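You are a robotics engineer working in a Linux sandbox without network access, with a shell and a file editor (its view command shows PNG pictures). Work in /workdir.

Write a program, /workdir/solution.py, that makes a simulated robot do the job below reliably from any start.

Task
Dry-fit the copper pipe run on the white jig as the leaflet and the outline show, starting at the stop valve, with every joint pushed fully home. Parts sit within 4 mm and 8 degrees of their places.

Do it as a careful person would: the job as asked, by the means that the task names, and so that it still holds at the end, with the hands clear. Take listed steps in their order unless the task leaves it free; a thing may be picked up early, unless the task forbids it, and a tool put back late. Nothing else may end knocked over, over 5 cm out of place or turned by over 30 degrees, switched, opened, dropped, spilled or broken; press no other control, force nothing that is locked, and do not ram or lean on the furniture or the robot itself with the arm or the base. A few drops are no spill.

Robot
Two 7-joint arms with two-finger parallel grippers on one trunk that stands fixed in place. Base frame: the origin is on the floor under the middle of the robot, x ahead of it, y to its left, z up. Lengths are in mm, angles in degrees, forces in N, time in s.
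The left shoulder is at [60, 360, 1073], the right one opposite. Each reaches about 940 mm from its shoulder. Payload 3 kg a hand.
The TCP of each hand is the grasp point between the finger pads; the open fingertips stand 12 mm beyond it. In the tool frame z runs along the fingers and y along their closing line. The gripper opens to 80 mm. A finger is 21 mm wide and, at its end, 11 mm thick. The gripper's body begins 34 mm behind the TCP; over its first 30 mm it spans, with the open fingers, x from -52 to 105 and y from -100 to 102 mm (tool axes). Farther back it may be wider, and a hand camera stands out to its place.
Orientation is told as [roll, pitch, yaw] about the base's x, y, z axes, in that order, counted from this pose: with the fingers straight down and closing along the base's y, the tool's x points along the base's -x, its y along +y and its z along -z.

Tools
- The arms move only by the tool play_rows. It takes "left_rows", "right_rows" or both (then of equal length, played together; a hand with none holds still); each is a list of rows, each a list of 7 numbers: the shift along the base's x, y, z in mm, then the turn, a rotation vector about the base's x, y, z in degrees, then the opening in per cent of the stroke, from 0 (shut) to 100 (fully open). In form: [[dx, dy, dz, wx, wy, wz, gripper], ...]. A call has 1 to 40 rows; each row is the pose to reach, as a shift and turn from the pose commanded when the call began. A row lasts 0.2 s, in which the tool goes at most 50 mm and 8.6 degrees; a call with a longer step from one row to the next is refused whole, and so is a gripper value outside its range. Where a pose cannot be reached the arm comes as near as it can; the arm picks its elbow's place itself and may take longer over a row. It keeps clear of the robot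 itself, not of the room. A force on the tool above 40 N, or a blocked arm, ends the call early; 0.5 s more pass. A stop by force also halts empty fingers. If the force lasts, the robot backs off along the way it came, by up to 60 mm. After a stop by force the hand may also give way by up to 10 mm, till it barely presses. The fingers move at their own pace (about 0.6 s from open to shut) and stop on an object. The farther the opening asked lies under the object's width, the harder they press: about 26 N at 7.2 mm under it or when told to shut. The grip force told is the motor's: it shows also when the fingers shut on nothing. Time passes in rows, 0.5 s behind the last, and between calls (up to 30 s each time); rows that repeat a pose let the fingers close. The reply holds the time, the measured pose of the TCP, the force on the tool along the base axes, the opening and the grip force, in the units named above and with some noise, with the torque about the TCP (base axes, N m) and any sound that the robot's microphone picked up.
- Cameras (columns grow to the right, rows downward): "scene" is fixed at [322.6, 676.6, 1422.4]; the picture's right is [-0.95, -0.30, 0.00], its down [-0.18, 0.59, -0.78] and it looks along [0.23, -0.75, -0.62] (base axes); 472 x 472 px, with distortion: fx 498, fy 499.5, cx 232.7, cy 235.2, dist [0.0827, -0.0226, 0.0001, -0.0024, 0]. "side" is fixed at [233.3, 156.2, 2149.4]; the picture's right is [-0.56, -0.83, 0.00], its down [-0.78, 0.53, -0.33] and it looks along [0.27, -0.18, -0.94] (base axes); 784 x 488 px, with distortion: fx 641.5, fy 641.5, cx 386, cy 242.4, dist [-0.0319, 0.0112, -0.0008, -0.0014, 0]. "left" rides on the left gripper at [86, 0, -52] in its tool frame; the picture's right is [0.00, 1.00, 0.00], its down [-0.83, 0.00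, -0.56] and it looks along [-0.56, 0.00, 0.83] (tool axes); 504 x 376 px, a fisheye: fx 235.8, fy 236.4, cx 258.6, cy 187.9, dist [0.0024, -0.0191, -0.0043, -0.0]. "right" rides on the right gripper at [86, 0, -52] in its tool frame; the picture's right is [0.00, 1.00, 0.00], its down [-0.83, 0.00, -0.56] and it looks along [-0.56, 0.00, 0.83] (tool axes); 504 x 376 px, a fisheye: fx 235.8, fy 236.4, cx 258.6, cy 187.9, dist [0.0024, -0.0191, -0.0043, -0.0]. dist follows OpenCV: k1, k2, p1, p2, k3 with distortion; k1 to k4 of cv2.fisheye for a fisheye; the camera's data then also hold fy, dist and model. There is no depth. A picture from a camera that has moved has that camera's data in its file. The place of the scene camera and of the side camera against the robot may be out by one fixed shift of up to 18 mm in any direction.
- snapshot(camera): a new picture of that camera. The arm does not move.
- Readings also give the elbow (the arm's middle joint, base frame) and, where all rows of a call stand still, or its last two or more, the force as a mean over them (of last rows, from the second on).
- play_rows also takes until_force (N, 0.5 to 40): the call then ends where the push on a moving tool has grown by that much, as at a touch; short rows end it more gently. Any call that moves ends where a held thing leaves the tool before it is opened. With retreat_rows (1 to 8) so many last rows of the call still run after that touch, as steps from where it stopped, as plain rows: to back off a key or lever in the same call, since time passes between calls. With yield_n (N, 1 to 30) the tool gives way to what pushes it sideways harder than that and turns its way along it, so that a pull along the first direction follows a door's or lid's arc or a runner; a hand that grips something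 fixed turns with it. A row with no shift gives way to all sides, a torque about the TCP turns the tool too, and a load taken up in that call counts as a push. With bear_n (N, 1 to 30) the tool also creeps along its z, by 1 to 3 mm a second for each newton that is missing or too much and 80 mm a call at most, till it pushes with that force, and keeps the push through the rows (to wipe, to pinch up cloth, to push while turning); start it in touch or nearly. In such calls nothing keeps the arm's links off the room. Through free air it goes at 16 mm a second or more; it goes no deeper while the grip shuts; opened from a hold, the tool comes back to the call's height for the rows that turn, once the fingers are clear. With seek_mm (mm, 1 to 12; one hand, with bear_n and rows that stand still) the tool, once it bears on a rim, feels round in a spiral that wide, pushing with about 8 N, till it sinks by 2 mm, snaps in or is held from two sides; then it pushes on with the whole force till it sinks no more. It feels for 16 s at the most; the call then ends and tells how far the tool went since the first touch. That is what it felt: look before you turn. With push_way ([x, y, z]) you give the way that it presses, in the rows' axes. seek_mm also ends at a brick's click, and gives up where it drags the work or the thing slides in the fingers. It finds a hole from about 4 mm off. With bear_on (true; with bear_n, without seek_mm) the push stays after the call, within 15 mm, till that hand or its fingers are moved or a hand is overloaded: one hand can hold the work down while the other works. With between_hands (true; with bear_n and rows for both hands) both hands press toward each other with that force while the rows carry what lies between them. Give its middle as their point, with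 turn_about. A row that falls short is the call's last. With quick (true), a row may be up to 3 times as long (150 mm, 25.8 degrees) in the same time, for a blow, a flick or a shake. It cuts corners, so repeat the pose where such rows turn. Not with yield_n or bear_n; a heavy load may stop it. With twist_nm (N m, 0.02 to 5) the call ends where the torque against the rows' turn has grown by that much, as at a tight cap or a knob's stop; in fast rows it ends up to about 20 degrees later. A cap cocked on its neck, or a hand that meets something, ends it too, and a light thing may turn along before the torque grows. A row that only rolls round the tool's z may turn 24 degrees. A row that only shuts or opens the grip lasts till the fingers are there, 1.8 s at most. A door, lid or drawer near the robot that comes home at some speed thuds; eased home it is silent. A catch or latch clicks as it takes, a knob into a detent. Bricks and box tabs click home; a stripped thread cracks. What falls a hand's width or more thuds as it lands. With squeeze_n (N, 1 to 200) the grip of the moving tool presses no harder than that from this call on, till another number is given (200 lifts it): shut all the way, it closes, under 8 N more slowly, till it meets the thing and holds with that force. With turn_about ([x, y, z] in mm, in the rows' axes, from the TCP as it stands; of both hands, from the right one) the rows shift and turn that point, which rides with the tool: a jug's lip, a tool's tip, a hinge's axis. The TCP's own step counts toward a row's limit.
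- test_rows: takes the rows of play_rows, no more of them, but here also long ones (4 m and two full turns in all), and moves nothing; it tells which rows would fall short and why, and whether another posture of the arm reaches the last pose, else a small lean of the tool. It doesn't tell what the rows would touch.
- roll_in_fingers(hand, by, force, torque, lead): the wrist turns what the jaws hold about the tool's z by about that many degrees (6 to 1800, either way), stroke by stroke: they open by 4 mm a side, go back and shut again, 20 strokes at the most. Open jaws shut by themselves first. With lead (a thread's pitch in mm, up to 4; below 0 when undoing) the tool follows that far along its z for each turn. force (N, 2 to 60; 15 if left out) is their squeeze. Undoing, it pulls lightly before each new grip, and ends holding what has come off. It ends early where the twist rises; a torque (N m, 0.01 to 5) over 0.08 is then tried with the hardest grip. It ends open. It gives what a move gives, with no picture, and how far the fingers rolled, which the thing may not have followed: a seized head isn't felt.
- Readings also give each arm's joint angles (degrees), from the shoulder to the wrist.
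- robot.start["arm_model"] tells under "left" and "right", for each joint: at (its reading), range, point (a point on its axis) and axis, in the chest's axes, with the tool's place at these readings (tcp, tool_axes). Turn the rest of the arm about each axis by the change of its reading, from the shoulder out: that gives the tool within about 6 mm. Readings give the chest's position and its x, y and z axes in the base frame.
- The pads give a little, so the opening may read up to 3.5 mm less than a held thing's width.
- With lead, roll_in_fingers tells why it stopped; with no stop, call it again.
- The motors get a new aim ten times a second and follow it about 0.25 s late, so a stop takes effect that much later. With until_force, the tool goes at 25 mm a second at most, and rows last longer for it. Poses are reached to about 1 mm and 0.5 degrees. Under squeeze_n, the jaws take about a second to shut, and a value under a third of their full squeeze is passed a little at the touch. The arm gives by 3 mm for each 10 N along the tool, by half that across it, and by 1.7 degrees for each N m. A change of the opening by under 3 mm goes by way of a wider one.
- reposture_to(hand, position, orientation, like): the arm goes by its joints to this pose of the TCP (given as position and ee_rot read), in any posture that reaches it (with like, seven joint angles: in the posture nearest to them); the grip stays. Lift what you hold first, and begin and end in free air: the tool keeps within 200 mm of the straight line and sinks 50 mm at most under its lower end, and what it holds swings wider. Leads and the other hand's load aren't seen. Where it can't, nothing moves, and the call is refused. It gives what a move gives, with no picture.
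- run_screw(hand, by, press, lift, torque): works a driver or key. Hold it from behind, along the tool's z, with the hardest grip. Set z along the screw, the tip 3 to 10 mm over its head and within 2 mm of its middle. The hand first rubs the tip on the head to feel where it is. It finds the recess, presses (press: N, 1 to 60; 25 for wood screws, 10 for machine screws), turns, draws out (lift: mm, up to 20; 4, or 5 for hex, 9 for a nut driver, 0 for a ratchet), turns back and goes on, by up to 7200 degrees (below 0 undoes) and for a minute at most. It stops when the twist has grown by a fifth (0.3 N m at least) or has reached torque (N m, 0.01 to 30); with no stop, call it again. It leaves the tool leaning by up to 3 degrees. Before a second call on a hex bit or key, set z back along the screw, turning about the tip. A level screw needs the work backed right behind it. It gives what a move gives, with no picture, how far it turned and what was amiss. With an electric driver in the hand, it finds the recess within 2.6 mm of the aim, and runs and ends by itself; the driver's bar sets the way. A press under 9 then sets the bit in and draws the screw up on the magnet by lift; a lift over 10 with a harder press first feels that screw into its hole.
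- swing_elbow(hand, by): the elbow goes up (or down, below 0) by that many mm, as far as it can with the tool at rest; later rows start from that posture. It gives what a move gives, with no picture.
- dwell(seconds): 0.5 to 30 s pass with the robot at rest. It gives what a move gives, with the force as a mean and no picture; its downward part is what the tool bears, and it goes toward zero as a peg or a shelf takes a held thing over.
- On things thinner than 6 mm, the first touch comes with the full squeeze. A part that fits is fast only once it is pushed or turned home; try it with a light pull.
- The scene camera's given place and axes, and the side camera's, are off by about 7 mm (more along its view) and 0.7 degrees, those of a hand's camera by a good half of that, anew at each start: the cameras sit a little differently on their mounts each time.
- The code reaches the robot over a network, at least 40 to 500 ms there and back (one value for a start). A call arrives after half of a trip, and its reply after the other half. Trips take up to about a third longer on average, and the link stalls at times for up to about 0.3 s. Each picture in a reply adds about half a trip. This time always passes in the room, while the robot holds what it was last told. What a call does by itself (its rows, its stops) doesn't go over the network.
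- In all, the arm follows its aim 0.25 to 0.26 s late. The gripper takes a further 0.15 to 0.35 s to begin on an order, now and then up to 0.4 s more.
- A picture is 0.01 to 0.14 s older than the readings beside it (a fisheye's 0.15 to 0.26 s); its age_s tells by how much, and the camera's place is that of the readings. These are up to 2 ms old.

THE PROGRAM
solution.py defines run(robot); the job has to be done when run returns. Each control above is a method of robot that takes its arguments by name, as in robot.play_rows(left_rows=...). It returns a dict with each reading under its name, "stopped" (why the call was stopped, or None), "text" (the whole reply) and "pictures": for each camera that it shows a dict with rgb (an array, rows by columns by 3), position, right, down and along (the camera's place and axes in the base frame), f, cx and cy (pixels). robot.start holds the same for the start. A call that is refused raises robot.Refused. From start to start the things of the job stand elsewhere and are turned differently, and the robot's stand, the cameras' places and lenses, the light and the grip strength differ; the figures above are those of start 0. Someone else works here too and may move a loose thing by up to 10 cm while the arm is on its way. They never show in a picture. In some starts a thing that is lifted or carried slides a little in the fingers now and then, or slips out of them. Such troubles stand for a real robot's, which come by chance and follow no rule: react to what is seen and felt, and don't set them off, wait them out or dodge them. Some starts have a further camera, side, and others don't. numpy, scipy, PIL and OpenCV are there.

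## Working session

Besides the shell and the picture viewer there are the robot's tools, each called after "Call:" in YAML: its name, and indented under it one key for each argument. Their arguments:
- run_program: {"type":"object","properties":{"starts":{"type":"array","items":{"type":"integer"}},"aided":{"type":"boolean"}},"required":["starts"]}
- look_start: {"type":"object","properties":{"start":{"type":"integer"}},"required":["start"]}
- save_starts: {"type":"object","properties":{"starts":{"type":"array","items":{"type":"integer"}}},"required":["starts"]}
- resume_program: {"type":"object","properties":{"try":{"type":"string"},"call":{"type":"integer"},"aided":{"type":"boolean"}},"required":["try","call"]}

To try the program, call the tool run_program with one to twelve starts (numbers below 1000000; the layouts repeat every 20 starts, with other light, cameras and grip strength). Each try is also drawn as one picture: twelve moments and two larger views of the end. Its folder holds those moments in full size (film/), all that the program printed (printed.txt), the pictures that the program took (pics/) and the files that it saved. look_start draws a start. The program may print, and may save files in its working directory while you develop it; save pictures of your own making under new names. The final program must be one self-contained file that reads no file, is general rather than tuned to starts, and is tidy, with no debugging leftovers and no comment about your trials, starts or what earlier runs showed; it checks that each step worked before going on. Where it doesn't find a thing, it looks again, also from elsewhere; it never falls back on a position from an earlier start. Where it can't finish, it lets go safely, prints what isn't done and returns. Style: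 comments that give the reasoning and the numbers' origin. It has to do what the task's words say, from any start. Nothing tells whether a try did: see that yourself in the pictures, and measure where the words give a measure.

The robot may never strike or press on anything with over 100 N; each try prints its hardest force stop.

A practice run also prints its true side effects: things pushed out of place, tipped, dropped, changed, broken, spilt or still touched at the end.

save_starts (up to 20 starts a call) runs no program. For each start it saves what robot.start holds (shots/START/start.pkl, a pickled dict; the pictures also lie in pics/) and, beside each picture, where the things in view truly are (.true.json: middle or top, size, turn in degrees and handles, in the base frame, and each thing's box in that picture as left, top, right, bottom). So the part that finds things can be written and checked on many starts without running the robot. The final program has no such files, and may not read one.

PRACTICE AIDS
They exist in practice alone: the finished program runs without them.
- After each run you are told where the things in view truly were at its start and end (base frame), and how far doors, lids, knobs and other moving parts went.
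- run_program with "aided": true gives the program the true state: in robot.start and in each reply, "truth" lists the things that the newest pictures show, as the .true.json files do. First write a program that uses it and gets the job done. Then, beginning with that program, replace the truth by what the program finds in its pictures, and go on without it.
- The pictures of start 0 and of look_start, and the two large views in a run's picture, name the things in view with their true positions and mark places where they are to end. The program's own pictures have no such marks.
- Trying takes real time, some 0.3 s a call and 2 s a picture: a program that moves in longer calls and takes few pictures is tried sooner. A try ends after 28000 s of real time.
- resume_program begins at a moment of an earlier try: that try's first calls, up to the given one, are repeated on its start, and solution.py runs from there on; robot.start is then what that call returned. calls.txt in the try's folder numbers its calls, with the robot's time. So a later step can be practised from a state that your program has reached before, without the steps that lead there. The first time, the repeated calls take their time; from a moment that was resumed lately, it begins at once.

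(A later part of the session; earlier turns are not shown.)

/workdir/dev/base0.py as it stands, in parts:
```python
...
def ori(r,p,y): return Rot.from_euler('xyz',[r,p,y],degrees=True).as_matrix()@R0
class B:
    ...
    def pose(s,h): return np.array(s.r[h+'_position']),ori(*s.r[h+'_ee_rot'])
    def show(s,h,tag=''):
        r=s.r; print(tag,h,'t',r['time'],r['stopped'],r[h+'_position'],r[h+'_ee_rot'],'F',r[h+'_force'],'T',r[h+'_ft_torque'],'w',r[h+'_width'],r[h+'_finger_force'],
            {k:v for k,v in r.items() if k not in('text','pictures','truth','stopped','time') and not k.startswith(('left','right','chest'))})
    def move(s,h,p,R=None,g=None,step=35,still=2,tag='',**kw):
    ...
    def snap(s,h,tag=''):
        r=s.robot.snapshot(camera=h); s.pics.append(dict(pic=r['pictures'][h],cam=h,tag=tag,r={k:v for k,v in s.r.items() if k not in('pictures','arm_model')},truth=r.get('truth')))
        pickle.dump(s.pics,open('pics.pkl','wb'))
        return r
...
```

View /workdir/v/a.png

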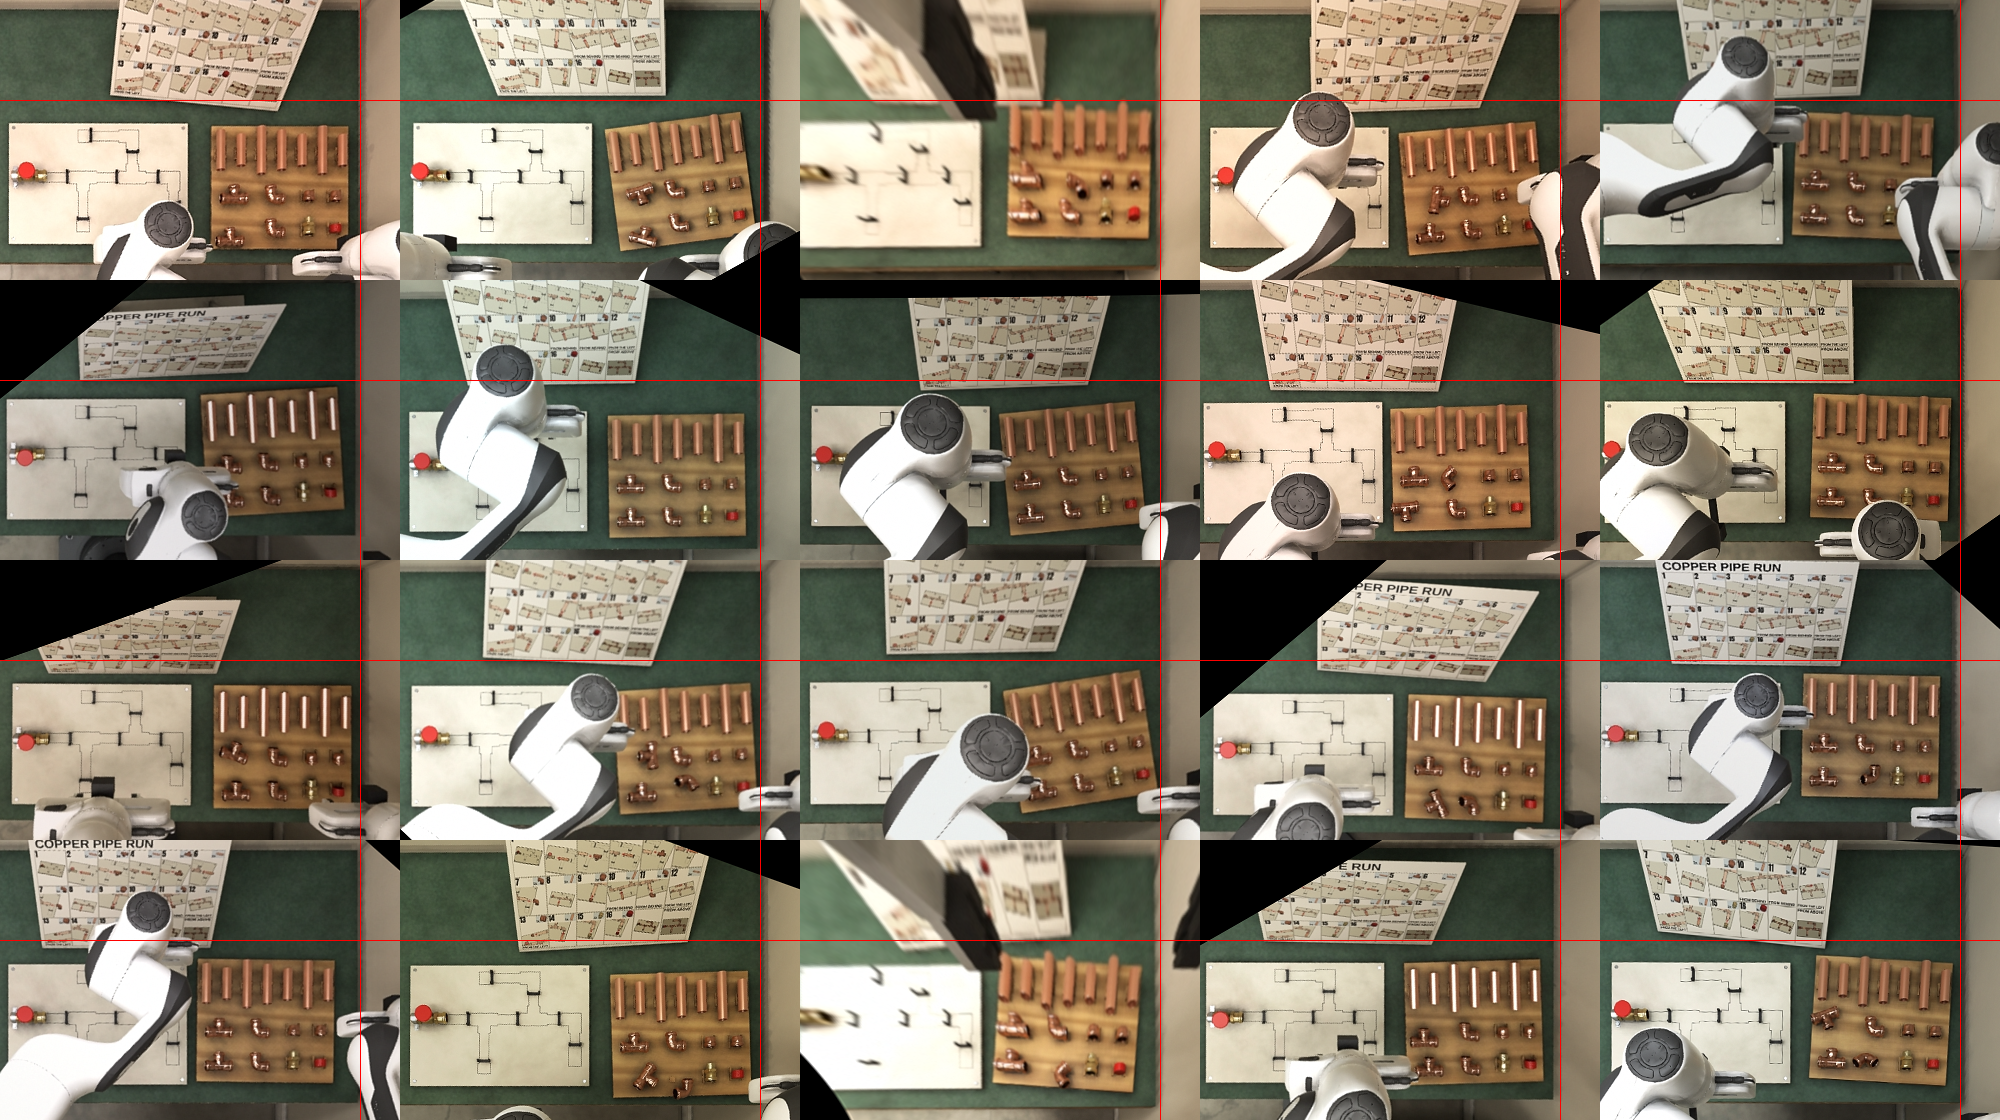

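```bash
cd /workdir; cat >> dev/base0.py <<'E'
    def servo(s,h,p,R=None,tol=.35,n=4,**kw):
        if R is None: R=s.cmd[h][1]
        if np.shape(R)==(3,): R=ori(*R)
        p=np.array(p,float); s.move(h,p,R,**kw)
        for k in range(n):
            q,Q=s.pose(h); e=p-q
            if np.linalg.norm(e)<tol or s.r['stopped']: break
            s.move(h,s.cmd[h][0]+e*.7,R,still=2,tag='  fix')
    def grip(s,h,g,**kw): s.move(h,s.cmd[h][0],g=g,still=4,**kw)
    def truth(s,cam='scene'):
        r=s.snap(cam)
        for t in r.get('truth',[]):
            if t['centre'][1]>s.ymin and 'leaf' not in t['name']: print('   T',t['name'],t['centre'],t['yaw'],t['tilt'],t['foot_top_z'])
E
cat > dev/e3.py <<'E'
def run(robot):
    b=B(robot); h='right'; J=np.array([512.3,60.8,751.2]); b.ymin=-200
    b.move('left',[450,450,1100],[0,0,0])
    b.move(h,[542,-276,850],[0,0,0],g=48)
    b.servo(h,[542,-276,790]); b.snap(h,'pre')
    b.servo(h,[542,-276,767.5]); b.grip(h,0); zg=b.pose(h)[0]; b.snap(h,'held')
    b.move(h,[542,-276,850]); b.snap(h,'held')
    off=zg[2]-765; z=J[2]+15.5+off
    b.move(h,[J[0],58,850],[0,0,90]); b.snap(h,'held')
    b.servo(h,[J[0],58,z+8]); b.move(h,[J[0],58,z-5],step=1,until_force=3,tag='touch'); print(b.r['text'])
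    b.servo(h,[J[0],58,z+.5]); b.snap(h,'pre'); b.truth()
    p=b.cmd[h][0].copy()
    for k in range(1,16):
        r=b.move(h,p+[0,2*k,0],step=1,still=2)
        if r['stopped'] or abs(r[h+'_force'][1])>25: break
    print(b.r['text'])
    b.snap(h,'in'); b.truth()
    p=b.cmd[h][0].copy()
    for k in range(1,8):
        r=b.move(h,p-[0,1.5*k,0],step=1,still=2)
        if r['stopped'] or r[h+'_force'][1]>15: break
    b.move(h,b.pose(h)[0]); b.grip(h,50); b.move(h,b.cmd[h][0]+[0,0,80]); b.truth(h)
E
cat dev/base0.py dev/e3.py > solution.py
```

```text
(no output)
```

Call:
run_program:
  starts: [10]
  aided: true

```text
start 10: the program ran to its end; ended at 69 s after 55 calls; force stops 0; side effects: none; picture: runs/005_start10/film.png
truly, at the start (base frame, mm): medium copper pipe middle [582.0, -426.0, 765.0], turned -90.0 degrees; beaded copper tee middle [485.0, -304.0, 769.0], turned -108.0 degrees; medium copper pipe middle [582.0, -276.0, 765.0], turned -90.0 degrees; beaded copper tee middle [388.0, -309.0, 769.0], turned -90.0 degrees; short copper pipe middle [583.0, -576.0, 765.0], turned -90.0 degrees; beaded copper elbow middle [471.0, -408.0, 769.0], turned -90.0 degrees; long copper pipe middle [583.0, -526.0, 765.0], turned -90.0 degrees; copper stop end middle [470.0, -493.0, 769.0], turned -90.0 degrees; short copper pipe middle [582.0, -326.0, 765.0], turned -90.0 degrees; beaded copper elbow middle [388.0, -408.0, 769.0], turned -90.0 degrees; long copper pipe middle [582.0, -376.0, 765.0], turned -90.0 degrees; copper stop end middle [470.0, -559.0, 769.0], turned -90.0 degrees; short copper pipe middle [582.0, -476.0, 765.0], turned -90.0 degrees; brass tap adaptor middle [396.0, -493.0, 768.0], turned -90.0 degrees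; thread cap middle [390.0, -559.0, 767.0], turned -90.0 degrees; copper kit board middle [494.0, -426.0, 750.0], turned -90.0 degrees
truly, at the end (base frame, mm): medium copper pipe middle [582.0, -426.0, 765.0], turned -90.0 degrees; beaded copper tee middle [485.0, -304.0, 769.0], turned -108.0 degrees; medium copper pipe middle [512.0, 115.0, 766.0], turned 0.0 degrees; beaded copper tee middle [388.0, -309.0, 769.0], turned -90.0 degrees; short copper pipe middle [583.0, -576.0, 765.0], turned -90.0 degrees; beaded copper elbow middle [471.0, -408.0, 769.0], turned -90.0 degrees; long copper pipe middle [583.0, -526.0, 765.0], turned -90.0 degrees; copper stop end middle [470.0, -493.0, 769.0], turned -90.0 degrees; short copper pipe middle [582.0, -326.0, 765.0], turned -90.0 degrees; beaded copper elbow middle [388.0, -408.0, 769.0], turned -90.0 degrees; long copper pipe middle [582.0, -376.0, 765.0], turned -90.0 degrees; copper stop end middle [470.0, -559.0, 769.0], turned -90.0 degrees; short copper pipe middle [582.0, -476.0, 765.0], turned -90.0 degrees; brass tap adaptor middle [396.0, -493.0, 768.0], turned -90.0 degrees; thread cap middle [390.0, -559.0, 767.0], turned -90.0 degrees; pipe run leaflet middle [770.0, -53.0, 873.0], turned -90.0 degrees
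, 82.2, 769.1] [0.1, -0.1, 90.2] F [-4.6, -8.7, 1.1] T [0.1, 0.02, 0.26] w 20.6 37.8 {}
[513.3  88.4 769. ] right t 54.7 None [512.9, 82.3, 769.0] [0.1, 0.0, 90.2] F [-6.6, -12.9, 3.8] T [0.15, 0.03, 0.25] w 20.6 37.8 {}
time: 54.7
left_position: [450.1, 448.9, 1099.4]
left_ee_rot: [0.0, 0.0, 0.0]
left_force: [0.4, 1.1, -0.3]
left_mean force: [-0.14, 0.13, -0.3]
left_ft_torque: [-0.02, 0.05, -0.02]
left_width: 79.7
left_finger_force: 0.0
left_joint angles: [12.5, -29.6, -22.7, 141.6, -12.0, 66.5, -2.6]
left_elbow: [-22.7, 411.9, 1385.9]
right_position: [512.9, 82.3, 769.0]
right_ee_rot: [0.1, 0.0, 90.2]
right_force: [-6.6, -12.9, 3.8]
right_mean force: [-6.46, -14.07, 3.9]
right_ft_torque: [0.15, 0.03, 0.25]
right_width: 20.6
right_finger_force: 37.8
right_joint angles: [18.8, 45.7, 26.2, 104.9, -31.6, 37.0, -26.1]
right_elbow: [312.1, -236.6, 1240.1]
right joints allow a turn about the tool's z of: [190.0, -200.0]
chest position: [-0.2, -0.4, 1073.0]
chest axes: [[1.0, 0.0, 0.0002], [0.0, 1.0, 0.0003], [-0.0002, -0.0003, 1.0]]
   T medium copper pipe [513.0, 122.0, 766.0] 0.0 90 [755.0, 777.0]
[513.3  86.9 769. ] right t 56.2 None [512.9, 82.3, 768.9] [0.1, 0.0, 90.1] F [-5.4, -10.9, 2.4] T [0.07, 0.05, 0.26] w 20.6 37.7 {}
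[513.3  85.4 769. ] right t 57.6 None [512.8, 82.3, 769.0] [0.0, 0.0, 90.0] F [-3.9, -6.7, 2.3] T [0.03, -0.01, 0.16] w 20.6 37.6 {}
[513.3  83.9 769. ] right t 58.9 None [512.9, 82.2, 769.0] [0.0, 0.0, 90.1] F [-4.7, -2.4, 1.1] T [0.01, 0.01, 0.24] w 20.6 37.9 {}
[513.3  82.4 769. ] right t 60.3 None [512.9, 81.6, 769.1] [0.0, 0.0, 90.1] F [-2.2, 1.0, -0.4] T [0.02, 0.0, 0.17] w 20.6 37.8 {}
[513.3  80.9 769. ] right t 61.6 None [512.8, 79.9, 768.7] [0.0, 0.0, 90.0] F [-1.8, 0.0, -0.8] T [-0.02, 0.02, 0.1] w 20.6 38.0 {}
[513.3  79.4 769. ] right t 63.0 None [512.4, 78.5, 769.0] [0.0, 0.0, 89.8] F [-0.3, -0.5, 0.1] T [0.0, -0.01, 0.03] w 20.6 37.8 {}
[513.3  77.9 769. ] right t 64.3 None [512.4, 76.3, 768.9] [0.0, 0.0, 89.8] F [-0.1, -0.2, -0.2] T [0.04, 0.0, 0.01] w 20.6 37.7 {}
[512.4  76.3 768.9] right t 65.5 None [511.7, 74.6, 768.8] [0.0, 0.0, 89.8] F [0.0, 0.1, 0.7] T [0.01, 0.02, -0.03] w 20.6 37.4 {}
[512.4  76.3 768.9] right t 67.4 None [511.1, 75.5, 769.0] [0.0, 0.0, 89.8] F [0.0, 0.8, -0.2] T [-0.02, -0.03, -0.01] w 39.5 0.1 {}
[512.4  76.3 848.9] right t 69.0 None [511.5, 76.2, 850.0] [0.0, 0.0, 89.8] F [-0.3, 0.0, 1.3] T [-0.02, 0.02, 0.01] w 39.5 0.0 {}
   T medium copper pipe [512.0, 115.0, 766.0] 0.0 90 [755.0, 777.0]
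```

```bash
cd /workdir; cat > pr.sh <<'E'
#!/bin/bash
d=$(ls -d runs/${1:-}* | tail -1); grep -v "^left_\|^right_\|^chest\|^time\|joints allow" $d/printed.txt | sed 's/ {}//; s/ None//; s/ right t/ R/; s/ left t/ L/; s/, / /g' | cut -c1-${2:-200}
E
chmod +x pr.sh; ./pr.sh 005 | head -42; python3 -c "
from PIL import Image
import pickle
P=pickle.load(open('runs/005_start10/pics.pkl','rb'))
P=[p for p in P if p['cam']=='right']
M=Image.new('RGB',(560*4,440*2))
for k,p in enumerate(P):
    im=Image.fromarray(p['pic']['rgb']).rotate(180).crop((106,0,386,220)).resize((560,440),Image.BICUBIC); M.paste(im,((k%4)*560,(k//4)*440))
M.resize((1680,660),Image.LANCZOS).save('v/a.png')"
```

```text
[ 450  450 1100] L 3.8 [450.4 449.1 1099.1] [0.0 0.0 0.0] F [-0.3 0.0 -0.4] T [0.0 -0.04 0.0] w 79.7 0.1
[ 542 -276  850] R 6.3 [541.4 -276.4 848.5] [0.0 0.0 -0.1] F [0.4 -0.3 0.5] T [0.02 0.01 -0.01] w 38.7 0.1
[ 542. -276.  790.] R 7.7 [542.5 -276.5 788.8] [0.0 0.0 0.0] F [-0.2 -1.1 -0.5] T [-0.03 -0.03 -0.01] w 38.7 0.1
  fix[ 541.6 -275.6  790.8] R 8.8 [541.9 -275.6 790.9] [0.0 0.0 -0.1] F [-0.9 0.0 -0.6] T [0.04 0.0 -0.04] w 38.7 0.0
  fix[ 541.7 -275.9  790.2] R 10.0 [541.9 -275.8 789.9] [0.0 0.0 -0.1] F [0.1 0.0 0.1] T [-0.03 -0.02 0.0] w 38.7 0.0
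[ 542.  -276.   767.5] R 11.2 [541.7 -274.7 767.2] [0.0 0.0 -0.1] F [-0.2 -0.3 0.1] T [0.01 0.02 0.0] w 38.7 0.0
  fix[ 542.2 -276.9  767.7] R 12.4 [542.4 -276.2 767.5] [0.0 0.0 -0.1] F [0.0 -0.3 -0.1] T [0.02 0.01 -0.06] w 38.7 0.0
  fix[ 541.9 -276.8  767.7] R 13.5 [542.4 -276.2 767.5] [0.0 0.0 0.0] F [0.3 0.3 -1.0] T [0.02 -0.01 0.03] w 38.7 0.0
  fix[ 541.6 -276.6  767.7] R 14.7 [541.6 -276.7 767.6] [0.0 0.0 -0.1] F [-0.4 -0.1 0.0] T [-0.04 -0.01 0.03] w 38.7 0.0
  fix[ 541.9 -276.1  767.6] R 15.8 [541.7 -276.0 767.4] [0.0 0.0 -0.1] F [0.2 -0.3 0.0] T [0.03 -0.02 0.0] w 38.7 0.0
[ 541.9 -276.1  767.6] R 17.8 [541.7 -276.0 767.4] [0.0 0.0 -0.1] F [0.8 -0.2 -0.4] T [-0.02 0.0 0.01] w 20.6 38.0
[ 542 -276  850] R 19.4 [542.0 -274.5 849.1] [0.0 0.0 -0.1] F [0.8 0.6 -0.7] T [-0.03 0.04 0.03] w 20.6 38.1
[512.3  58.  850. ] R 22.9 [511.1 58.1 850.7] [0.0 0.0 89.8] F [-0.6 -0.2 -0.2] T [-0.02 0.0 -0.03] w 20.6 37.7
[512.3  58.  777.1] R 24.6 [512.1 57.4 776.8] [0.0 0.0 89.8] F [-0.1 0.0 -0.4] T [-0.03 0.03 0.01] w 20.6 37.8
  fix[512.4  58.4 777.3] R 25.8 [512.2 58.2 777.2] [0.0 0.0 89.8] F [0.9 0.4 -0.3] T [-0.02 0.01 -0.01] w 20.6 37.9
touch[512.3  58.  764.1] R 28.4 stopped in row 11 (right hand): the force on the tool changed by as much as was asked; the commanded pose now lies on the row's line as far along as the tool got [512.8
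stopped in row 11 (right hand): the force on the tool changed by as much as was asked; the commanded pose now lies on the row's line as far along as the tool got
[512.3  58.  769.6] R 29.6 [511.8 58.1 769.9] [0.0 0.0 89.8] F [0.4 0.0 -0.8] T [-0.01 0.0 -0.01] w 20.6 37.5
  fix[512.6  57.9 769.4] R 30.7 [511.8 58.1 769.9] [0.0 0.0 89.8] F [0.2 0.2 -1.5] T [0.01 0.0 0.0] w 20.6 38.5
  fix[513.   57.9 769.2] R 31.9 [511.8 58.1 769.9] [0.0 0.0 89.8] F [1.3 0.5 -1.2] T [-0.05 0.02 0.02] w 20.6 38.1
  fix[513.3  57.8 769. ] R 33.0 [512.4 57.1 769.6] [0.0 0.0 89.8] F [0.1 0.3 0.2] T [-0.03 -0.03 0.01] w 20.6 38.2
  fix[513.3  58.4 769. ] R 34.2 [512.5 57.8 769.3] [0.0 0.0 89.8] F [-0.3 0.5 -1.1] T [-0.02 0.01 0.0] w 20.6 38.1
   T medium copper pipe [513.0 98.0 767.0] 0.0 90 [756.0 778.0]
[513.3  60.4 769. ] R 35.7 [512.6 59.9 769.1] [0.0 0.0 89.9] F [-2.1 -0.4 0.0] T [-0.05 0.0 0.06] w 20.6 37.7
[513.3  62.4 769. ] R 37.1 [513.0 61.9 770.3] [0.0 0.0 89.9] F [-2.0 0.2 0.2] T [-0.03 0.01 0.06] w 20.6 37.9
[513.3  64.4 769. ] R 38.4 [512.8 62.9 770.0] [0.0 0.0 89.9] F [-1.5 -0.5 0.0] T [-0.02 -0.04 0.03] w 20.6 37.6
[513.3  66.4 769. ] R 39.8 [512.4 65.5 769.5] [0.0 0.1 90.0] F [-0.6 0.1 -0.9] T [-0.09 -0.01 0.09] w 20.6 38.0
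[513.3  68.4 769. ] R 41.1 [512.2 68.0 769.6] [0.0 0.0 89.9] F [-1.1 0.8 -0.5] T [0.0 0.01 0.12] w 20.6 38.0
[513.3  70.4 769. ] R 42.5 [512.4 69.6 769.2] [0.0 0.0 89.9] F [-1.0 0.2 -0.2] T [0.03 -0.01 0.09] w 20.6 38.4
[513.3  72.4 769. ] R 43.8 [512.3 71.4 769.2] [0.0 -0.1 90.0] F [-1.3 -0.6 0.5] T [0.07 0.01 0.16] w 20.6 37.8
[513.3  74.4 769. ] R 45.2 [512.7 73.9 769.3] [0.0 -0.1 90.1] F [-2.5 -0.5 0.7] T [0.07 0.02 0.22] w 20.6 38.2
[513.3  76.4 769. ] R 46.5 [512.5 75.4 769.2] [0.0 -0.1 90.1] F [-2.5 -0.1 0.8] T [0.02 0.05 0.18] w 20.6 37.9
[513.3  78.4 769. ] R 47.9 [512.6 77.3 769.1] [0.0 -0.1 90.1] F [-2.1 -0.8 0.1] T [0.04 -0.02 0.16] w 20.6 37.9
[513.3  80.4 769. ] R 49.3 [512.4 79.1 769.2] [0.0 -0.1 90.0] F [-1.0 -0.6 0.5] T [-0.01 0.05 0.12] w 20.6 38.1
[513.3  82.4 769. ] R 50.6 [512.3 80.7 769.5] [0.0 0.0 90.0] F [-1.2 -0.6 -0.2] T [0.03 0.04 0.11] w 20.6 37.7
[513.3  84.4 769. ] R 52.0 [512.5 82.2 769.2] [0.0 0.0 90.1] F [-2.3 -3.6 0.7] T [0.05 0.0 0.15] w 20.6 38.1
[513.3  86.4 769. ] R 53.3 [512.8 82.2 769.1] [0.1 -0.1 90.2] F [-4.6 -8.7 1.1] T [0.1 0.02 0.26] w 20.6 37.8
[513.3  88.4 769. ] R 54.7 [512.9 82.3 769.0] [0.1 0.0 90.2] F [-6.6 -12.9 3.8] T [0.15 0.03 0.25] w 20.6 37.8
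   T medium copper pipe [513.0 122.0 766.0] 0.0 90 [755.0 777.0]
[513.3  86.9 769. ] R 56.2 [512.9 82.3 768.9] [0.1 0.0 90.1] F [-5.4 -10.9 2.4] T [0.07 0.05 0.26] w 20.6 37.7
[513.3  85.4 769. ] R 57.6 [512.8 82.3 769.0] [0.0 0.0 90.0] F [-3.9 -6.7 2.3] T [0.03 -0.01 0.16] w 20.6 37.6
[513.3  83.9 769. ] R 58.9 [512.9 82.2 769.0] [0.0 0.0 90.1] F [-4.7 -2.4 1.1] T [0.01 0.01 0.24] w 20.6 37.9
```

View /workdir/v/a.png

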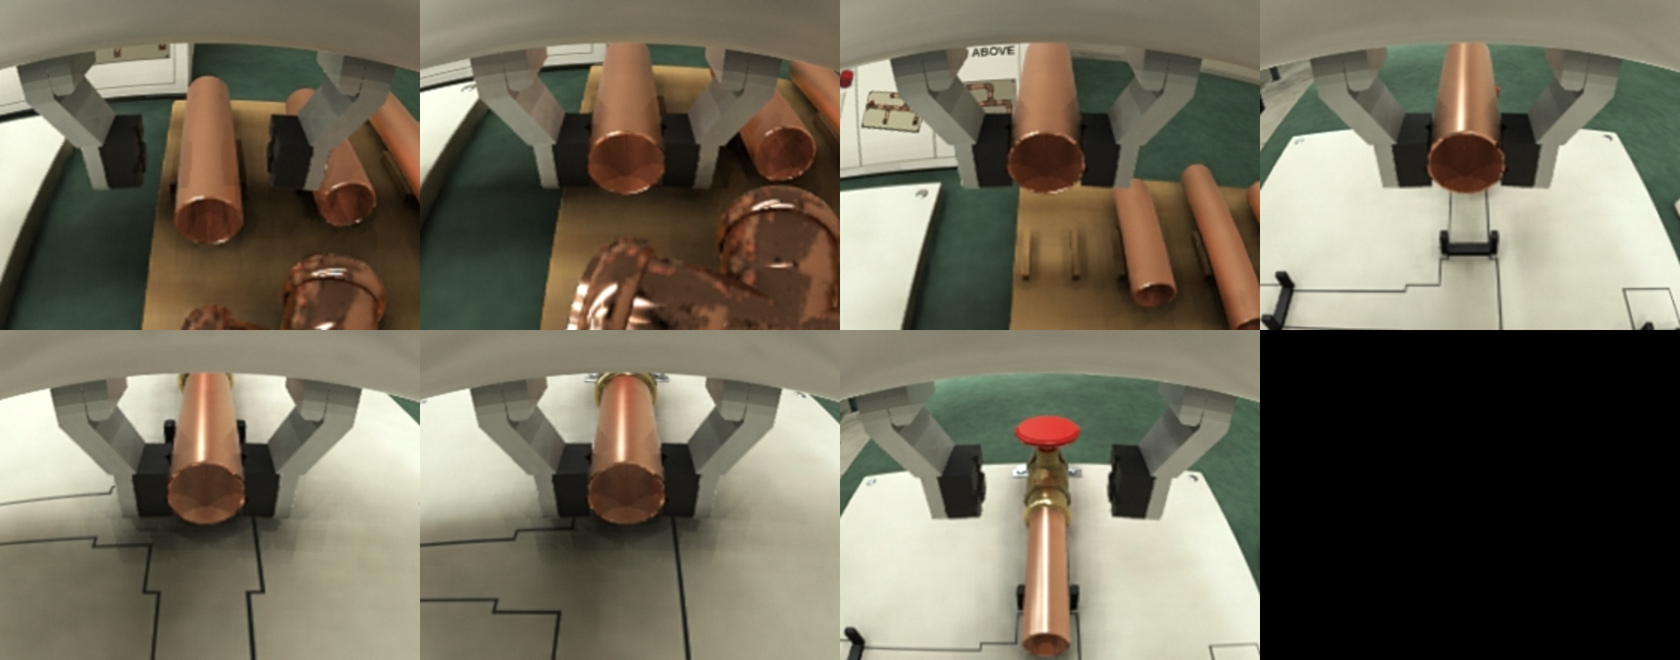

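```bash
cd /workdir; cat > dev/e3.py <<'E'
def run(robot):
    b=B(robot); h='right'; J=np.array([512.3,60.8,751.2]); b.ymin=-200
    b.move('left',[450,450,1100],[0,0,0])
    b.move(h,[542,-276,850],[0,0,0],g=48)
    b.servo(h,[542,-276,767.5],n=1); b.grip(h,0); zg=b.pose(h)[0]
    b.move(h,[542,-276,850])
    off=zg[2]-765; z=J[2]+15+off
    b.move(h,[J[0],58,850],[0,0,90])
    b.servo(h,[J[0],58,z+8],n=1)
    b.servo(h,[J[0],58,z+.5],n=1)
    b.move(h,[J[0],80,z],step=2)
    for y in (87,89,91,93,95,97,99):
        r=b.move(h,[J[0],y,z],step=1,still=3,tag='push')
        if r['stopped']: break
        r=b.move(h,[J[0],78,z],step=2,tag='pull')
        if r[h+'_force'][1]>4: break
    b.truth()
    p=b.cmd[h][0].copy()
    for k in range(1,8):
        r=b.move(h,p-[0,2*k,0],step=1,still=2)
        if r['stopped'] or r[h+'_force'][1]>25: break
    b.move(h,b.pose(h)[0]); b.grip(h,50); b.move(h,b.cmd[h][0]+[0,0,80]); b.truth(h)
E
cat dev/base0.py dev/e3.py > solution.py
```

```text
(no output)
```

Call:
run_program:
  starts: [10]
  aided: true

```text
start 10: the program ran to its end; ended at 85 s after 38 calls; force stops 0; side effects: none; picture: runs/006_start10/film.png
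truly, at the start (base frame, mm): medium copper pipe middle [582.0, -426.0, 765.0], turned -90.0 degrees; beaded copper tee middle [485.0, -304.0, 769.0], turned -108.0 degrees; medium copper pipe middle [582.0, -276.0, 765.0], turned -90.0 degrees; beaded copper tee middle [388.0, -309.0, 769.0], turned -90.0 degrees; short copper pipe middle [583.0, -576.0, 765.0], turned -90.0 degrees; beaded copper elbow middle [471.0, -408.0, 769.0], turned -90.0 degrees; long copper pipe middle [583.0, -526.0, 765.0], turned -90.0 degrees; copper stop end middle [470.0, -493.0, 769.0], turned -90.0 degrees; short copper pipe middle [582.0, -326.0, 765.0], turned -90.0 degrees; beaded copper elbow middle [388.0, -408.0, 769.0], turned -90.0 degrees; long copper pipe middle [582.0, -376.0, 765.0], turned -90.0 degrees; copper stop end middle [470.0, -559.0, 769.0], turned -90.0 degrees; short copper pipe middle [582.0, -476.0, 765.0], turned -90.0 degrees; brass tap adaptor middle [396.0, -493.0, 768.0], turned -90.0 degrees; thread cap middle [390.0, -559.0, 767.0], turned -90.0 degrees; copper kit board middle [494.0, -426.0, 750.0], turned -90.0 degrees
truly, at the end (base frame, mm): medium copper pipe middle [582.0, -426.0, 765.0], turned -90.0 degrees; beaded copper tee middle [485.0, -304.0, 769.0], turned -108.0 degrees; medium copper pipe middle [512.0, 100.0, 766.0], turned 0.0 degrees; beaded copper tee middle [388.0, -309.0, 769.0], turned -90.0 degrees; short copper pipe middle [583.0, -576.0, 765.0], turned -90.0 degrees; beaded copper elbow middle [471.0, -408.0, 769.0], turned -90.0 degrees; long copper pipe middle [583.0, -526.0, 765.0], turned -90.0 degrees; copper stop end middle [470.0, -493.0, 769.0], turned -90.0 degrees; short copper pipe middle [582.0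, -327.0, 765.0], turned -88.0 degrees; beaded copper elbow middle [388.0, -408.0, 769.0], turned -90.0 degrees; long copper pipe middle [582.0, -376.0, 765.0], turned -90.0 degrees; copper stop end middle [470.0, -559.0, 769.0], turned -90.0 degrees; short copper pipe middle [582.0, -476.0, 765.0], turned -90.0 degrees; brass tap adaptor middle [396.0, -493.0, 768.0], turned -90.0 degrees; thread cap middle [390.0, -559.0, 767.0], turned -90.0 degrees; pipe run leaflet middle [770.0, -53.0, 873.0], turned -90.0 degrees
0.3, 0.6, 89.9] F [-6.7, -27.1, 7.6] T [0.01, 0.0, 0.29] w 20.5 37.9 {}
pull[512.3  78.  769. ] right t 47.2 None [512.3, 78.2, 769.1] [0.1, 0.0, 89.9] F [-0.1, 0.3, -0.3] T [-0.06, -0.01, 0.02] w 20.5 37.9 {}
push[512.3  95.  769. ] right t 51.7 None [513.1, 83.0, 769.2] [0.3, 0.6, 90.0] F [-7.2, -30.3, 8.5] T [-0.04, -0.01, 0.29] w 20.5 38.2 {}
pull[512.3  78.  769. ] right t 54.5 None [511.7, 78.0, 769.1] [0.1, 0.1, 89.7] F [0.5, 1.3, 0.4] T [-0.11, -0.02, -0.12] w 20.5 37.4 {}
push[512.3  97.  769. ] right t 59.4 None [513.0, 85.1, 769.1] [0.4, 0.7, 90.0] F [-7.7, -31.3, 7.1] T [-0.06, 0.0, 0.31] w 20.5 37.7 {}
pull[512.3  78.  769. ] right t 62.4 None [512.3, 78.1, 768.8] [0.1, 0.1, 89.9] F [-0.3, 2.1, 0.7] T [-0.12, 0.02, 0.0] w 20.5 38.5 {}
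push[512.3  99.  769. ] right t 67.7 None [513.1, 86.0, 768.7] [0.4, 0.7, 90.0] F [-8.2, -34.4, 9.1] T [-0.02, 0.0, 0.29] w 20.5 37.7 {}
pull[512.3  78.  769. ] right t 70.9 None [512.0, 77.8, 768.9] [0.1, 0.2, 89.9] F [0.2, -0.5, -2.9] T [-0.16, 0.01, 0.01] w 20.5 38.6 {}
   T medium copper pipe [512.0, 114.0, 767.0] 0.0 90 [755.0, 778.0]
[512.3  76.  769. ] right t 72.3 None [511.9, 76.7, 768.8] [0.1, 0.1, 89.8] F [-0.3, 1.6, -0.7] T [-0.11, 0.01, -0.03] w 20.5 37.7 {}
[512.3  74.  769. ] right t 73.7 None [511.9, 74.7, 768.7] [0.1, 0.0, 89.8] F [0.3, 0.7, -1.2] T [-0.09, -0.01, 0.02] w 20.5 38.2 {}
[512.3  72.  769. ] right t 75.0 None [512.9, 72.5, 768.8] [0.1, 0.1, 90.2] F [-2.6, 2.6, -0.2] T [-0.13, -0.05, 0.18] w 20.5 37.7 {}
[512.3  70.  769. ] right t 76.3 None [512.4, 69.6, 768.7] [0.1, 0.1, 90.1] F [-2.2, 0.8, 0.1] T [-0.12, 0.01, 0.14] w 20.5 38.2 {}
[512.3  68.  769. ] right t 77.7 None [512.4, 67.6, 768.5] [0.1, -0.1, 89.8] F [0.6, -0.5, 0.0] T [-0.04, 0.02, -0.01] w 20.5 38.2 {}
[512.3  66.  769. ] right t 79.0 None [512.4, 66.0, 768.8] [0.1, -0.1, 89.9] F [-0.3, -0.4, -0.2] T [-0.04, 0.0, -0.01] w 20.5 38.7 {}
[512.3  64.  769. ] right t 80.4 None [512.4, 63.0, 769.4] [0.1, -0.1, 89.9] F [-0.4, -0.2, -1.0] T [-0.02, 0.02, 0.01] w 20.5 37.8 {}
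[512.4  63.  769.4] right t 81.5 None [512.4, 63.0, 769.4] [0.1, -0.1, 89.9] F [0.1, 0.5, 0.7] T [-0.01, 0.01, -0.03] w 20.5 37.8 {}
[512.4  63.  769.4] right t 83.3 None [512.4, 63.0, 769.4] [0.1, -0.1, 89.9] F [0.3, -0.2, 0.3] T [0.0, 0.0, -0.04] w 40.5 0.1 {}
[512.4  63.  849.4] right t 84.8 None [511.8, 64.0, 848.0] [0.1, -0.1, 89.8] F [0.4, 0.7, -0.2] T [-0.01, 0.01, 0.01] w 40.5 0.0 {}
   T medium copper pipe [512.0, 100.0, 766.0] 0.0 90 [756.0, 777.0]
```

```bash
cd /workdir; cat > dev/e3.py <<'E'
def run(robot):
    b=B(robot); h='right'; J=np.array([512.3,60.8,751.2]); b.ymin=-200
    b.move('left',[450,450,1100],[0,0,0])
    b.move(h,[540,-426,850],[0,0,0],g=48)
    b.servo(h,[540,-426,790],n=1); b.servo(h,[540,-426,767.5],n=1); b.grip(h,0); zg=b.pose(h)[0]
    b.move(h,[540,-426,850])
    off=zg[2]-765; z=J[2]+15+off
    b.move(h,[J[0],56,850],[0,0,90])
    b.servo(h,[J[0],56,z+8],n=1)
    b.servo(h,[J[0],56,z+.5],n=1)
    b.move(h,[J[0],76,z],step=2)
    b.move(h,[J[0],87,z],step=1,still=6,tag='push')
    b.move(h,[J[0],82,z],step=1,still=2)
    b.grip(h,45); b.truth(h); b.r=robot.dwell(seconds=3); b.grip(h,0)
    b.move(h,[J[0],75,z],step=1,tag='pull'); b.truth(h)
    b.move(h,[J[0],85,z],step=1,tag='push')
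    c=np.array([J[0],85,z-off])
    for a in (10,-10,0):
        Q=Rot.from_euler('y',a,degrees=True).as_matrix(); b.move(h,c+Q@[0,0,off],Q@ori(0,0,90),tag='twist')
    b.move(h,[J[0],75,z],step=1,tag='pull'); b.truth(h)
    b.grip(h,45); b.move(h,[J[0],75,800]); b.grip(h,0); b.move(h,[J[0],45,800],[0,0,90]); b.move(h,[J[0],45,765]);
    b.move(h,[J[0],90,765],step=3,until_force=38,tag='ram'); b.truth(h)
    b.move(h,[J[0],50,765]); b.move(h,[J[0],50,800]); b.move(h,[J[0],80,800],g=45); b.move(h,[J[0],80,z]); b.grip(h,0)
    b.move(h,[J[0],75,z],step=1,tag='pull'); b.truth(h)
    b.move(h,[J[0],84,z],step=1,tag='push')
    b.grip(h,45); b.move(h,b.cmd[h][0]+[0,0,80]); b.truth(h)
E
cat dev/base0.py dev/e3.py > solution.py
```

```text
(no output)
```

Call:
run_program:
  starts: [10]
  aided: true

```text
start 10: the program ran to its end; ended at 78 s after 46 calls; force stops 1, the hardest at 42 N; side effects: none; picture: runs/007_start10/film.png
truly, at the start (base frame, mm): medium copper pipe middle [582.0, -426.0, 765.0], turned -90.0 degrees; beaded copper tee middle [485.0, -304.0, 769.0], turned -108.0 degrees; medium copper pipe middle [582.0, -276.0, 765.0], turned -90.0 degrees; beaded copper tee middle [388.0, -309.0, 769.0], turned -90.0 degrees; short copper pipe middle [583.0, -576.0, 765.0], turned -90.0 degrees; beaded copper elbow middle [471.0, -408.0, 769.0], turned -90.0 degrees; long copper pipe middle [583.0, -526.0, 765.0], turned -90.0 degrees; copper stop end middle [470.0, -493.0, 769.0], turned -90.0 degrees; short copper pipe middle [582.0, -326.0, 765.0], turned -90.0 degrees; beaded copper elbow middle [388.0, -408.0, 769.0], turned -90.0 degrees; long copper pipe middle [582.0, -376.0, 765.0], turned -90.0 degrees; copper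 stop end middle [470.0, -559.0, 769.0], turned -90.0 degrees; short copper pipe middle [582.0, -476.0, 765.0], turned -90.0 degrees; brass tap adaptor middle [396.0, -493.0, 768.0], turned -90.0 degrees; thread cap middle [390.0, -559.0, 767.0], turned -90.0 degrees; copper kit board middle [494.0, -426.0, 750.0], turned -90.0 degrees
truly, at the end (base frame, mm): medium copper pipe middle [512.0, 122.0, 766.0], turned 0.0 degrees; beaded copper tee middle [485.0, -304.0, 769.0], turned -108.0 degrees; medium copper pipe middle [582.0, -276.0, 765.0], turned -90.0 degrees; beaded copper tee middle [388.0, -309.0, 769.0], turned -90.0 degrees; short copper pipe middle [583.0, -576.0, 765.0], turned -90.0 degrees; beaded copper elbow middle [471.0, -408.0, 769.0], turned -90.0 degrees; long copper pipe middle [583.0, -526.0, 765.0], turned -90.0 degrees; copper stop end middle [470.0, -493.0, 769.0], turned -90.0 degrees; short copper pipe middle [582.0, -326.0, 765.0], turned -90.0 degrees; beaded copper elbow middle [388.0, -408.0, 769.0], turned -90.0 degrees; long copper pipe middle [582.0, -376.0, 765.0], turned -90.0 degrees; copper stop end middle [470.0, -559.0, 769.0], turned -90.0 degrees; short copper pipe middle [583.0, -477.0, 765.0], turned -90.0 degrees; brass tap adaptor middle [396.0, -493.0, 768.0], turned -90.0 degrees; thread cap middle [390.0, -559.0, 767.0], turned -90.0 degrees; pipe run leaflet middle [770.0, -53.0, 873.0], turned -90.0 degrees
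  800. ] right t 58.7 None [511.6, 45.6, 799.4] [0.0, 0.1, 89.9] F [-0.3, 0.1, 0.7] T [0.0, 0.04, 0.01] w 0.2 29.4 {}
[512.3  45.  765. ] right t 59.9 None [513.1, 45.3, 764.1] [0.0, 0.1, 89.9] F [0.1, 0.0, -1.0] T [-0.01, -0.01, 0.04] w 0.2 29.7 {}
ram[512.3  90.  765. ] right t 63.0 stopped in row 13 (right hand): the force on the tool passed its limit at 42 N (the readings are from after the stop); the commanded pose is now the measured one [514.9, 62.6, 764.4] [0.4, 0.5, 89.6] F [1.1, -2.8, 1.0] T [0.03, 0.12, 0.05] w 12.8 1.4 {'stops so far': '1, the hardest at 42 N', 'stopped in row 13 (right hand)': 'the force on the tool passed its limit at 42 N (the readings are from after the stop); the commanded pose is now the measured one'}
   T medium copper pipe [513.0, 122.0, 766.0] 1.0 90 [754.0, 779.0]
[512.3  50.  765. ] right t 64.2 None [511.5, 51.7, 764.4] [0.4, 0.6, 89.6] F [-0.5, 0.6, -0.6] T [0.05, -0.03, 0.03] w 0.0 0.0 {'stops so far': '1, the hardest at 42 N'}
[512.3  50.  800. ] right t 65.3 None [512.5, 51.6, 799.2] [0.4, 0.7, 89.6] F [-0.2, 0.3, 0.4] T [0.0, -0.03, -0.02] w 0.0 0.1 {'stops so far': '1, the hardest at 42 N'}
[512.3  80.  800. ] right t 66.5 None [512.0, 81.0, 799.3] [0.4, 0.7, 89.6] F [1.2, -0.5, 0.0] T [-0.03, 0.0, 0.03] w 36.1 0.0 {'stops so far': '1, the hardest at 42 N'}
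[512.3  80.  768.6] right t 67.6 None [511.9, 81.2, 767.5] [0.4, 0.7, 89.6] F [0.0, 0.5, 0.1] T [-0.03, 0.0, -0.03] w 36.1 0.0 {'stops so far': '1, the hardest at 42 N'}
[512.3  80.  768.6] right t 69.6 None [511.8, 81.2, 767.5] [0.4, 0.6, 89.7] F [-0.9, 0.9, 0.1] T [-0.01, -0.03, 0.02] w 20.6 38.3 {'stops so far': '1, the hardest at 42 N'}
pull[512.3  75.  768.6] right t 71.5 None [511.2, 77.3, 767.6] [0.4, 0.6, 89.6] F [0.9, -0.4, 0.1] T [0.04, -0.01, -0.02] w 20.6 38.2 {'stops so far': '1, the hardest at 42 N'}
   T medium copper pipe [511.0, 119.0, 767.0] 0.0 90 [754.0, 779.0]
push[512.3  84.  768.6] right t 74.4 None [511.5, 81.1, 767.5] [0.5, 0.7, 89.7] F [-1.4, -13.5, 3.5] T [0.11, -0.02, 0.11] w 20.6 37.8 {'stops so far': '1, the hardest at 42 N'}
[512.3  84.  768.6] right t 76.8 None [511.3, 80.9, 767.5] [0.4, 0.7, 89.7] F [-0.7, -0.7, 0.0] T [0.0, 0.0, 0.01] w 35.8 0.0 {'stops so far': '1, the hardest at 42 N'}
[512.3  84.  848.6] right t 78.3 None [512.5, 85.0, 848.7] [0.4, 0.7, 89.7] F [-0.3, 0.5, 1.0] T [0.01, 0.01, -0.02] w 35.8 0.0 {'stops so far': '1, the hardest at 42 N'}
   T medium copper pipe [512.0, 122.0, 766.0] 0.0 90 [755.0, 778.0]
```

```bash
cd /workdir; cat > dev/e4.py <<'E'
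def run(robot):
    b=B(robot); h='right'; J=np.array([512.3,60.8,751.2]); b.ymin=-330
    def rep(p,e,like=None):
        t=b.r['time']; b.r=robot.reposture_to(hand=h,position=p,orientation=e,**({'like':like} if like else {})); b.cmd[h]=(np.array(p,float),ori(*e)); b.show(h,'rep'); print('   J',b.r[h+'_joint angles'],b.r[h+'_elbow'],round(b.r['time']-t,1))
    rep([378.8,-284,870],[0,0,-90],[10,-10,10,150,0,40,100])
    b.grip(h,55)
    b.servo(h,[378.8,-284,795],n=1); b.snap(h,'pre'); b.servo(h,[378.8,-284,770],n=2); b.grip(h,0); zg=b.pose(h)[0]; b.snap(h,'held')
    b.move(h,[378.8,-284,870]); b.snap(h,'held')
    off=zg[2]-768.5; z=J[2]+15+off; y0=J[1]-25-24
    rep([J[0],y0,870],[0,0,90],[30,30,10,110,0,40,-50])
    b.servo(h,[J[0],y0,z+8],n=1); b.snap(h,'held')
    b.move(h,[J[0],y0,z-5],step=.5,until_force=2,tag='touch')
    b.servo(h,[J[0],y0,z+.3],n=2); b.truth(h)
    for dx,dz in [(0,0),(0,1),(0,1.5),(0,2.2),(0,3),(1,0),(2,0),(3,0),(0,0),(-1,0),(-2,0),(-3,0)]:
        b.servo(h,[J[0]+dx,y0,z+dz],n=2,tag='   fix'); p=b.cmd[h][0]
        b.move(h,p+[0,12,0],step=1.5,until_force=7,tag=f'TRY{dx,dz}'); b.truth(h)
        b.move(h,p,step=3,tag='  fix')
    b.servo(h,[J[0],y0,z],n=2); b.move(h,b.cmd[h][0]+[0,30,0],step=1.5,until_force=8,tag='home'); b.truth(h)
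    b.move(h,b.pose(h)[0]); b.grip(h,55); b.move(h,b.cmd[h][0]+[0,0,60]); b.truth(h)
E
sed -i "s/if t\['centre'\]\[1\]>s.ymin and/if t['centre'][1]>-200 and/" dev/base0.py
cat dev/base0.py dev/e4.py > solution.py; tail -2 runs/007_start10/calls.txt
```

```text
45 78.3 s play_rows
46 78.3 s snapshot
```

Call:
resume_program:
  try: "runs/007_start10"
  call: 45
  aided: true

```text
start 10: the program ran to its end; ended at 188 s after 98 calls; force stops 2, the hardest at 44 N; side effects: none; picture: runs/008_start10/film.png
truly, at the start (base frame, mm): medium copper pipe middle [582.0, -426.0, 765.0], turned -90.0 degrees; beaded copper tee middle [485.0, -304.0, 769.0], turned -108.0 degrees; medium copper pipe middle [582.0, -276.0, 765.0], turned -90.0 degrees; beaded copper tee middle [388.0, -309.0, 769.0], turned -90.0 degrees; short copper pipe middle [583.0, -576.0, 765.0], turned -90.0 degrees; beaded copper elbow middle [471.0, -408.0, 769.0], turned -90.0 degrees; long copper pipe middle [583.0, -526.0, 765.0], turned -90.0 degrees; copper stop end middle [470.0, -493.0, 769.0], turned -90.0 degrees; short copper pipe middle [582.0, -326.0, 765.0], turned -90.0 degrees; beaded copper elbow middle [388.0, -408.0, 769.0], turned -90.0 degrees; long copper pipe middle [582.0, -376.0, 765.0], turned -90.0 degrees; copper stop end middle [470.0, -559.0, 769.0], turned -90.0 degrees; short copper pipe middle [582.0, -476.0, 765.0], turned -90.0 degrees; brass tap adaptor middle [396.0, -493.0, 768.0], turned -90.0 degrees; thread cap middle [390.0, -559.0, 767.0], turned -90.0 degrees; copper kit board middle [494.0, -426.0, 750.0], turned -90.0 degrees
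truly, at the end (base frame, mm): medium copper pipe middle [512.0, 122.0, 766.0], turned 1.0 degrees; beaded copper tee middle [485.0, -304.0, 769.0], turned -108.0 degrees; medium copper pipe middle [582.0, -276.0, 765.0], turned -90.0 degrees; beaded copper tee middle [504.0, 43.0, 767.0], turned 89.0 degrees; short copper pipe middle [583.0, -576.0, 765.0], turned -90.0 degrees; beaded copper elbow middle [471.0, -408.0, 769.0], turned -90.0 degrees; long copper pipe middle [583.0, -526.0, 765.0], turned -90.0 degrees; copper stop end middle [470.0, -493.0, 769.0], turned -90.0 degrees; short copper pipe middle [582.0, -326.0, 765.0], turned -90.0 degrees; beaded copper elbow middle [388.0, -408.0, 769.0], turned -90.0 degrees; long copper pipe middle [582.0, -376.0, 765.0], turned -90.0 degrees; copper stop end middle [470.0, -559.0, 769.0], turned -90.0 degrees; short copper pipe middle [583.0, -477.0, 765.0], turned -89.0 degrees; brass tap adaptor middle [396.0, -493.0, 768.0], turned -90.0 degrees; thread cap middle [390.0, -559.0, 767.0], turned -90.0 degrees; pipe run leaflet middle [770.0, -53.0, 873.0], turned -90.0 degrees
  10.2 768. ] right t 173.2 None [509.3, 12.0, 768.6] [-0.1, -0.2, 90.2] F [0.0, 1.5, 4.8] T [-0.02, -0.02, -0.02] w 28.6 38.0 {'stops so far': '2, the hardest at 44 N'}
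TRY(-3, 0)[509.5  22.2 768. ] right t 175.7 None [510.6, 21.3, 768.5] [-0.1, 0.0, 90.1] F [-0.5, -1.8, 4.6] T [-0.09, -0.01, -0.05] w 28.6 37.7 {'stops so far': '2, the hardest at 44 N'}
   T medium copper pipe [512.0, 122.0, 766.0] 0.0 90 [755.0, 778.0]
   T beaded copper tee [502.0, 50.0, 767.0] 88.0 1 [752.0, 782.0]
  fix[509.5  10.2 768. ] right t 177.6 None [509.3, 12.2, 768.5] [-0.1, -0.2, 90.2] F [-0.4, 2.0, 5.4] T [-0.01, -0.04, 0.0] w 28.6 37.9 {'stops so far': '2, the hardest at 44 N'}
[512.3  11.8 768.3] right t 178.7 None [511.5, 13.4, 768.4] [0.0, 0.0, 90.2] F [-1.4, -0.9, 2.0] T [-0.03, 0.01, 0.06] w 28.6 38.5 {'stops so far': '2, the hardest at 44 N'}
  fix[512.9  10.7 768.2] right t 179.9 None [511.9, 12.7, 768.5] [-0.1, -0.1, 90.3] F [-1.0, 0.2, 2.8] T [-0.06, 0.04, 0.06] w 28.6 38.0 {'stops so far': '2, the hardest at 44 N'}
  fix[513.1  10.  768.1] right t 181.0 None [512.5, 12.0, 768.6] [-0.1, -0.1, 90.3] F [-1.5, 1.3, 3.7] T [-0.01, -0.02, 0.03] w 28.6 37.5 {'stops so far': '2, the hardest at 44 N'}
home[513.1  40.  768.1] right t 182.6 stopped in row 5 (right hand): the force on the tool changed by as much as was asked; the commanded pose now lies on the row's line, as far along as the tool got [512.5, 14.7, 768.5] [-0.1, 0.1, 90.5] F [-1.5, -2.2, 3.1] T [-0.01, -0.03, 0.04] w 28.6 38.1 {'stops so far': '2, the hardest at 44 N', 'stopped in row 5 (right hand)': "the force on the tool changed by as much as was asked; the commanded pose now lies on the row's line, as far along as the tool got"}
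   T medium copper pipe [512.0, 122.0, 766.0] 1.0 90 [755.0, 778.0]
   T beaded copper tee [504.0, 43.0, 767.0] 89.0 0 [752.0, 781.0]
[512.5  14.7 768.5] right t 183.8 None [512.5, 14.7, 768.5] [-0.1, 0.1, 90.4] F [-2.9, -0.7, 5.2] T [-0.01, 0.0, 0.17] w 28.6 37.1 {'stops so far': '2, the hardest at 44 N'}
[512.5  14.7 768.5] right t 186.2 None [512.4, 14.7, 768.5] [-0.1, 0.1, 90.4] F [-0.1, -0.2, 1.0] T [0.04, 0.0, -0.03] w 43.4 0.0 {'stops so far': '2, the hardest at 44 N'}
[512.5  14.7 828.5] right t 187.6 None [513.1, 13.1, 826.8] [-0.1, 0.2, 89.9] F [-0.5, -0.2, -0.1] T [0.01, 0.01, -0.03] w 43.4 0.0 {'stops so far': '2, the hardest at 44 N'}
   T medium copper pipe [512.0, 122.0, 766.0] 1.0 90 [755.0, 778.0]
   T beaded copper tee [504.0, 43.0, 767.0] 89.0 0 [752.0, 781.0]
```

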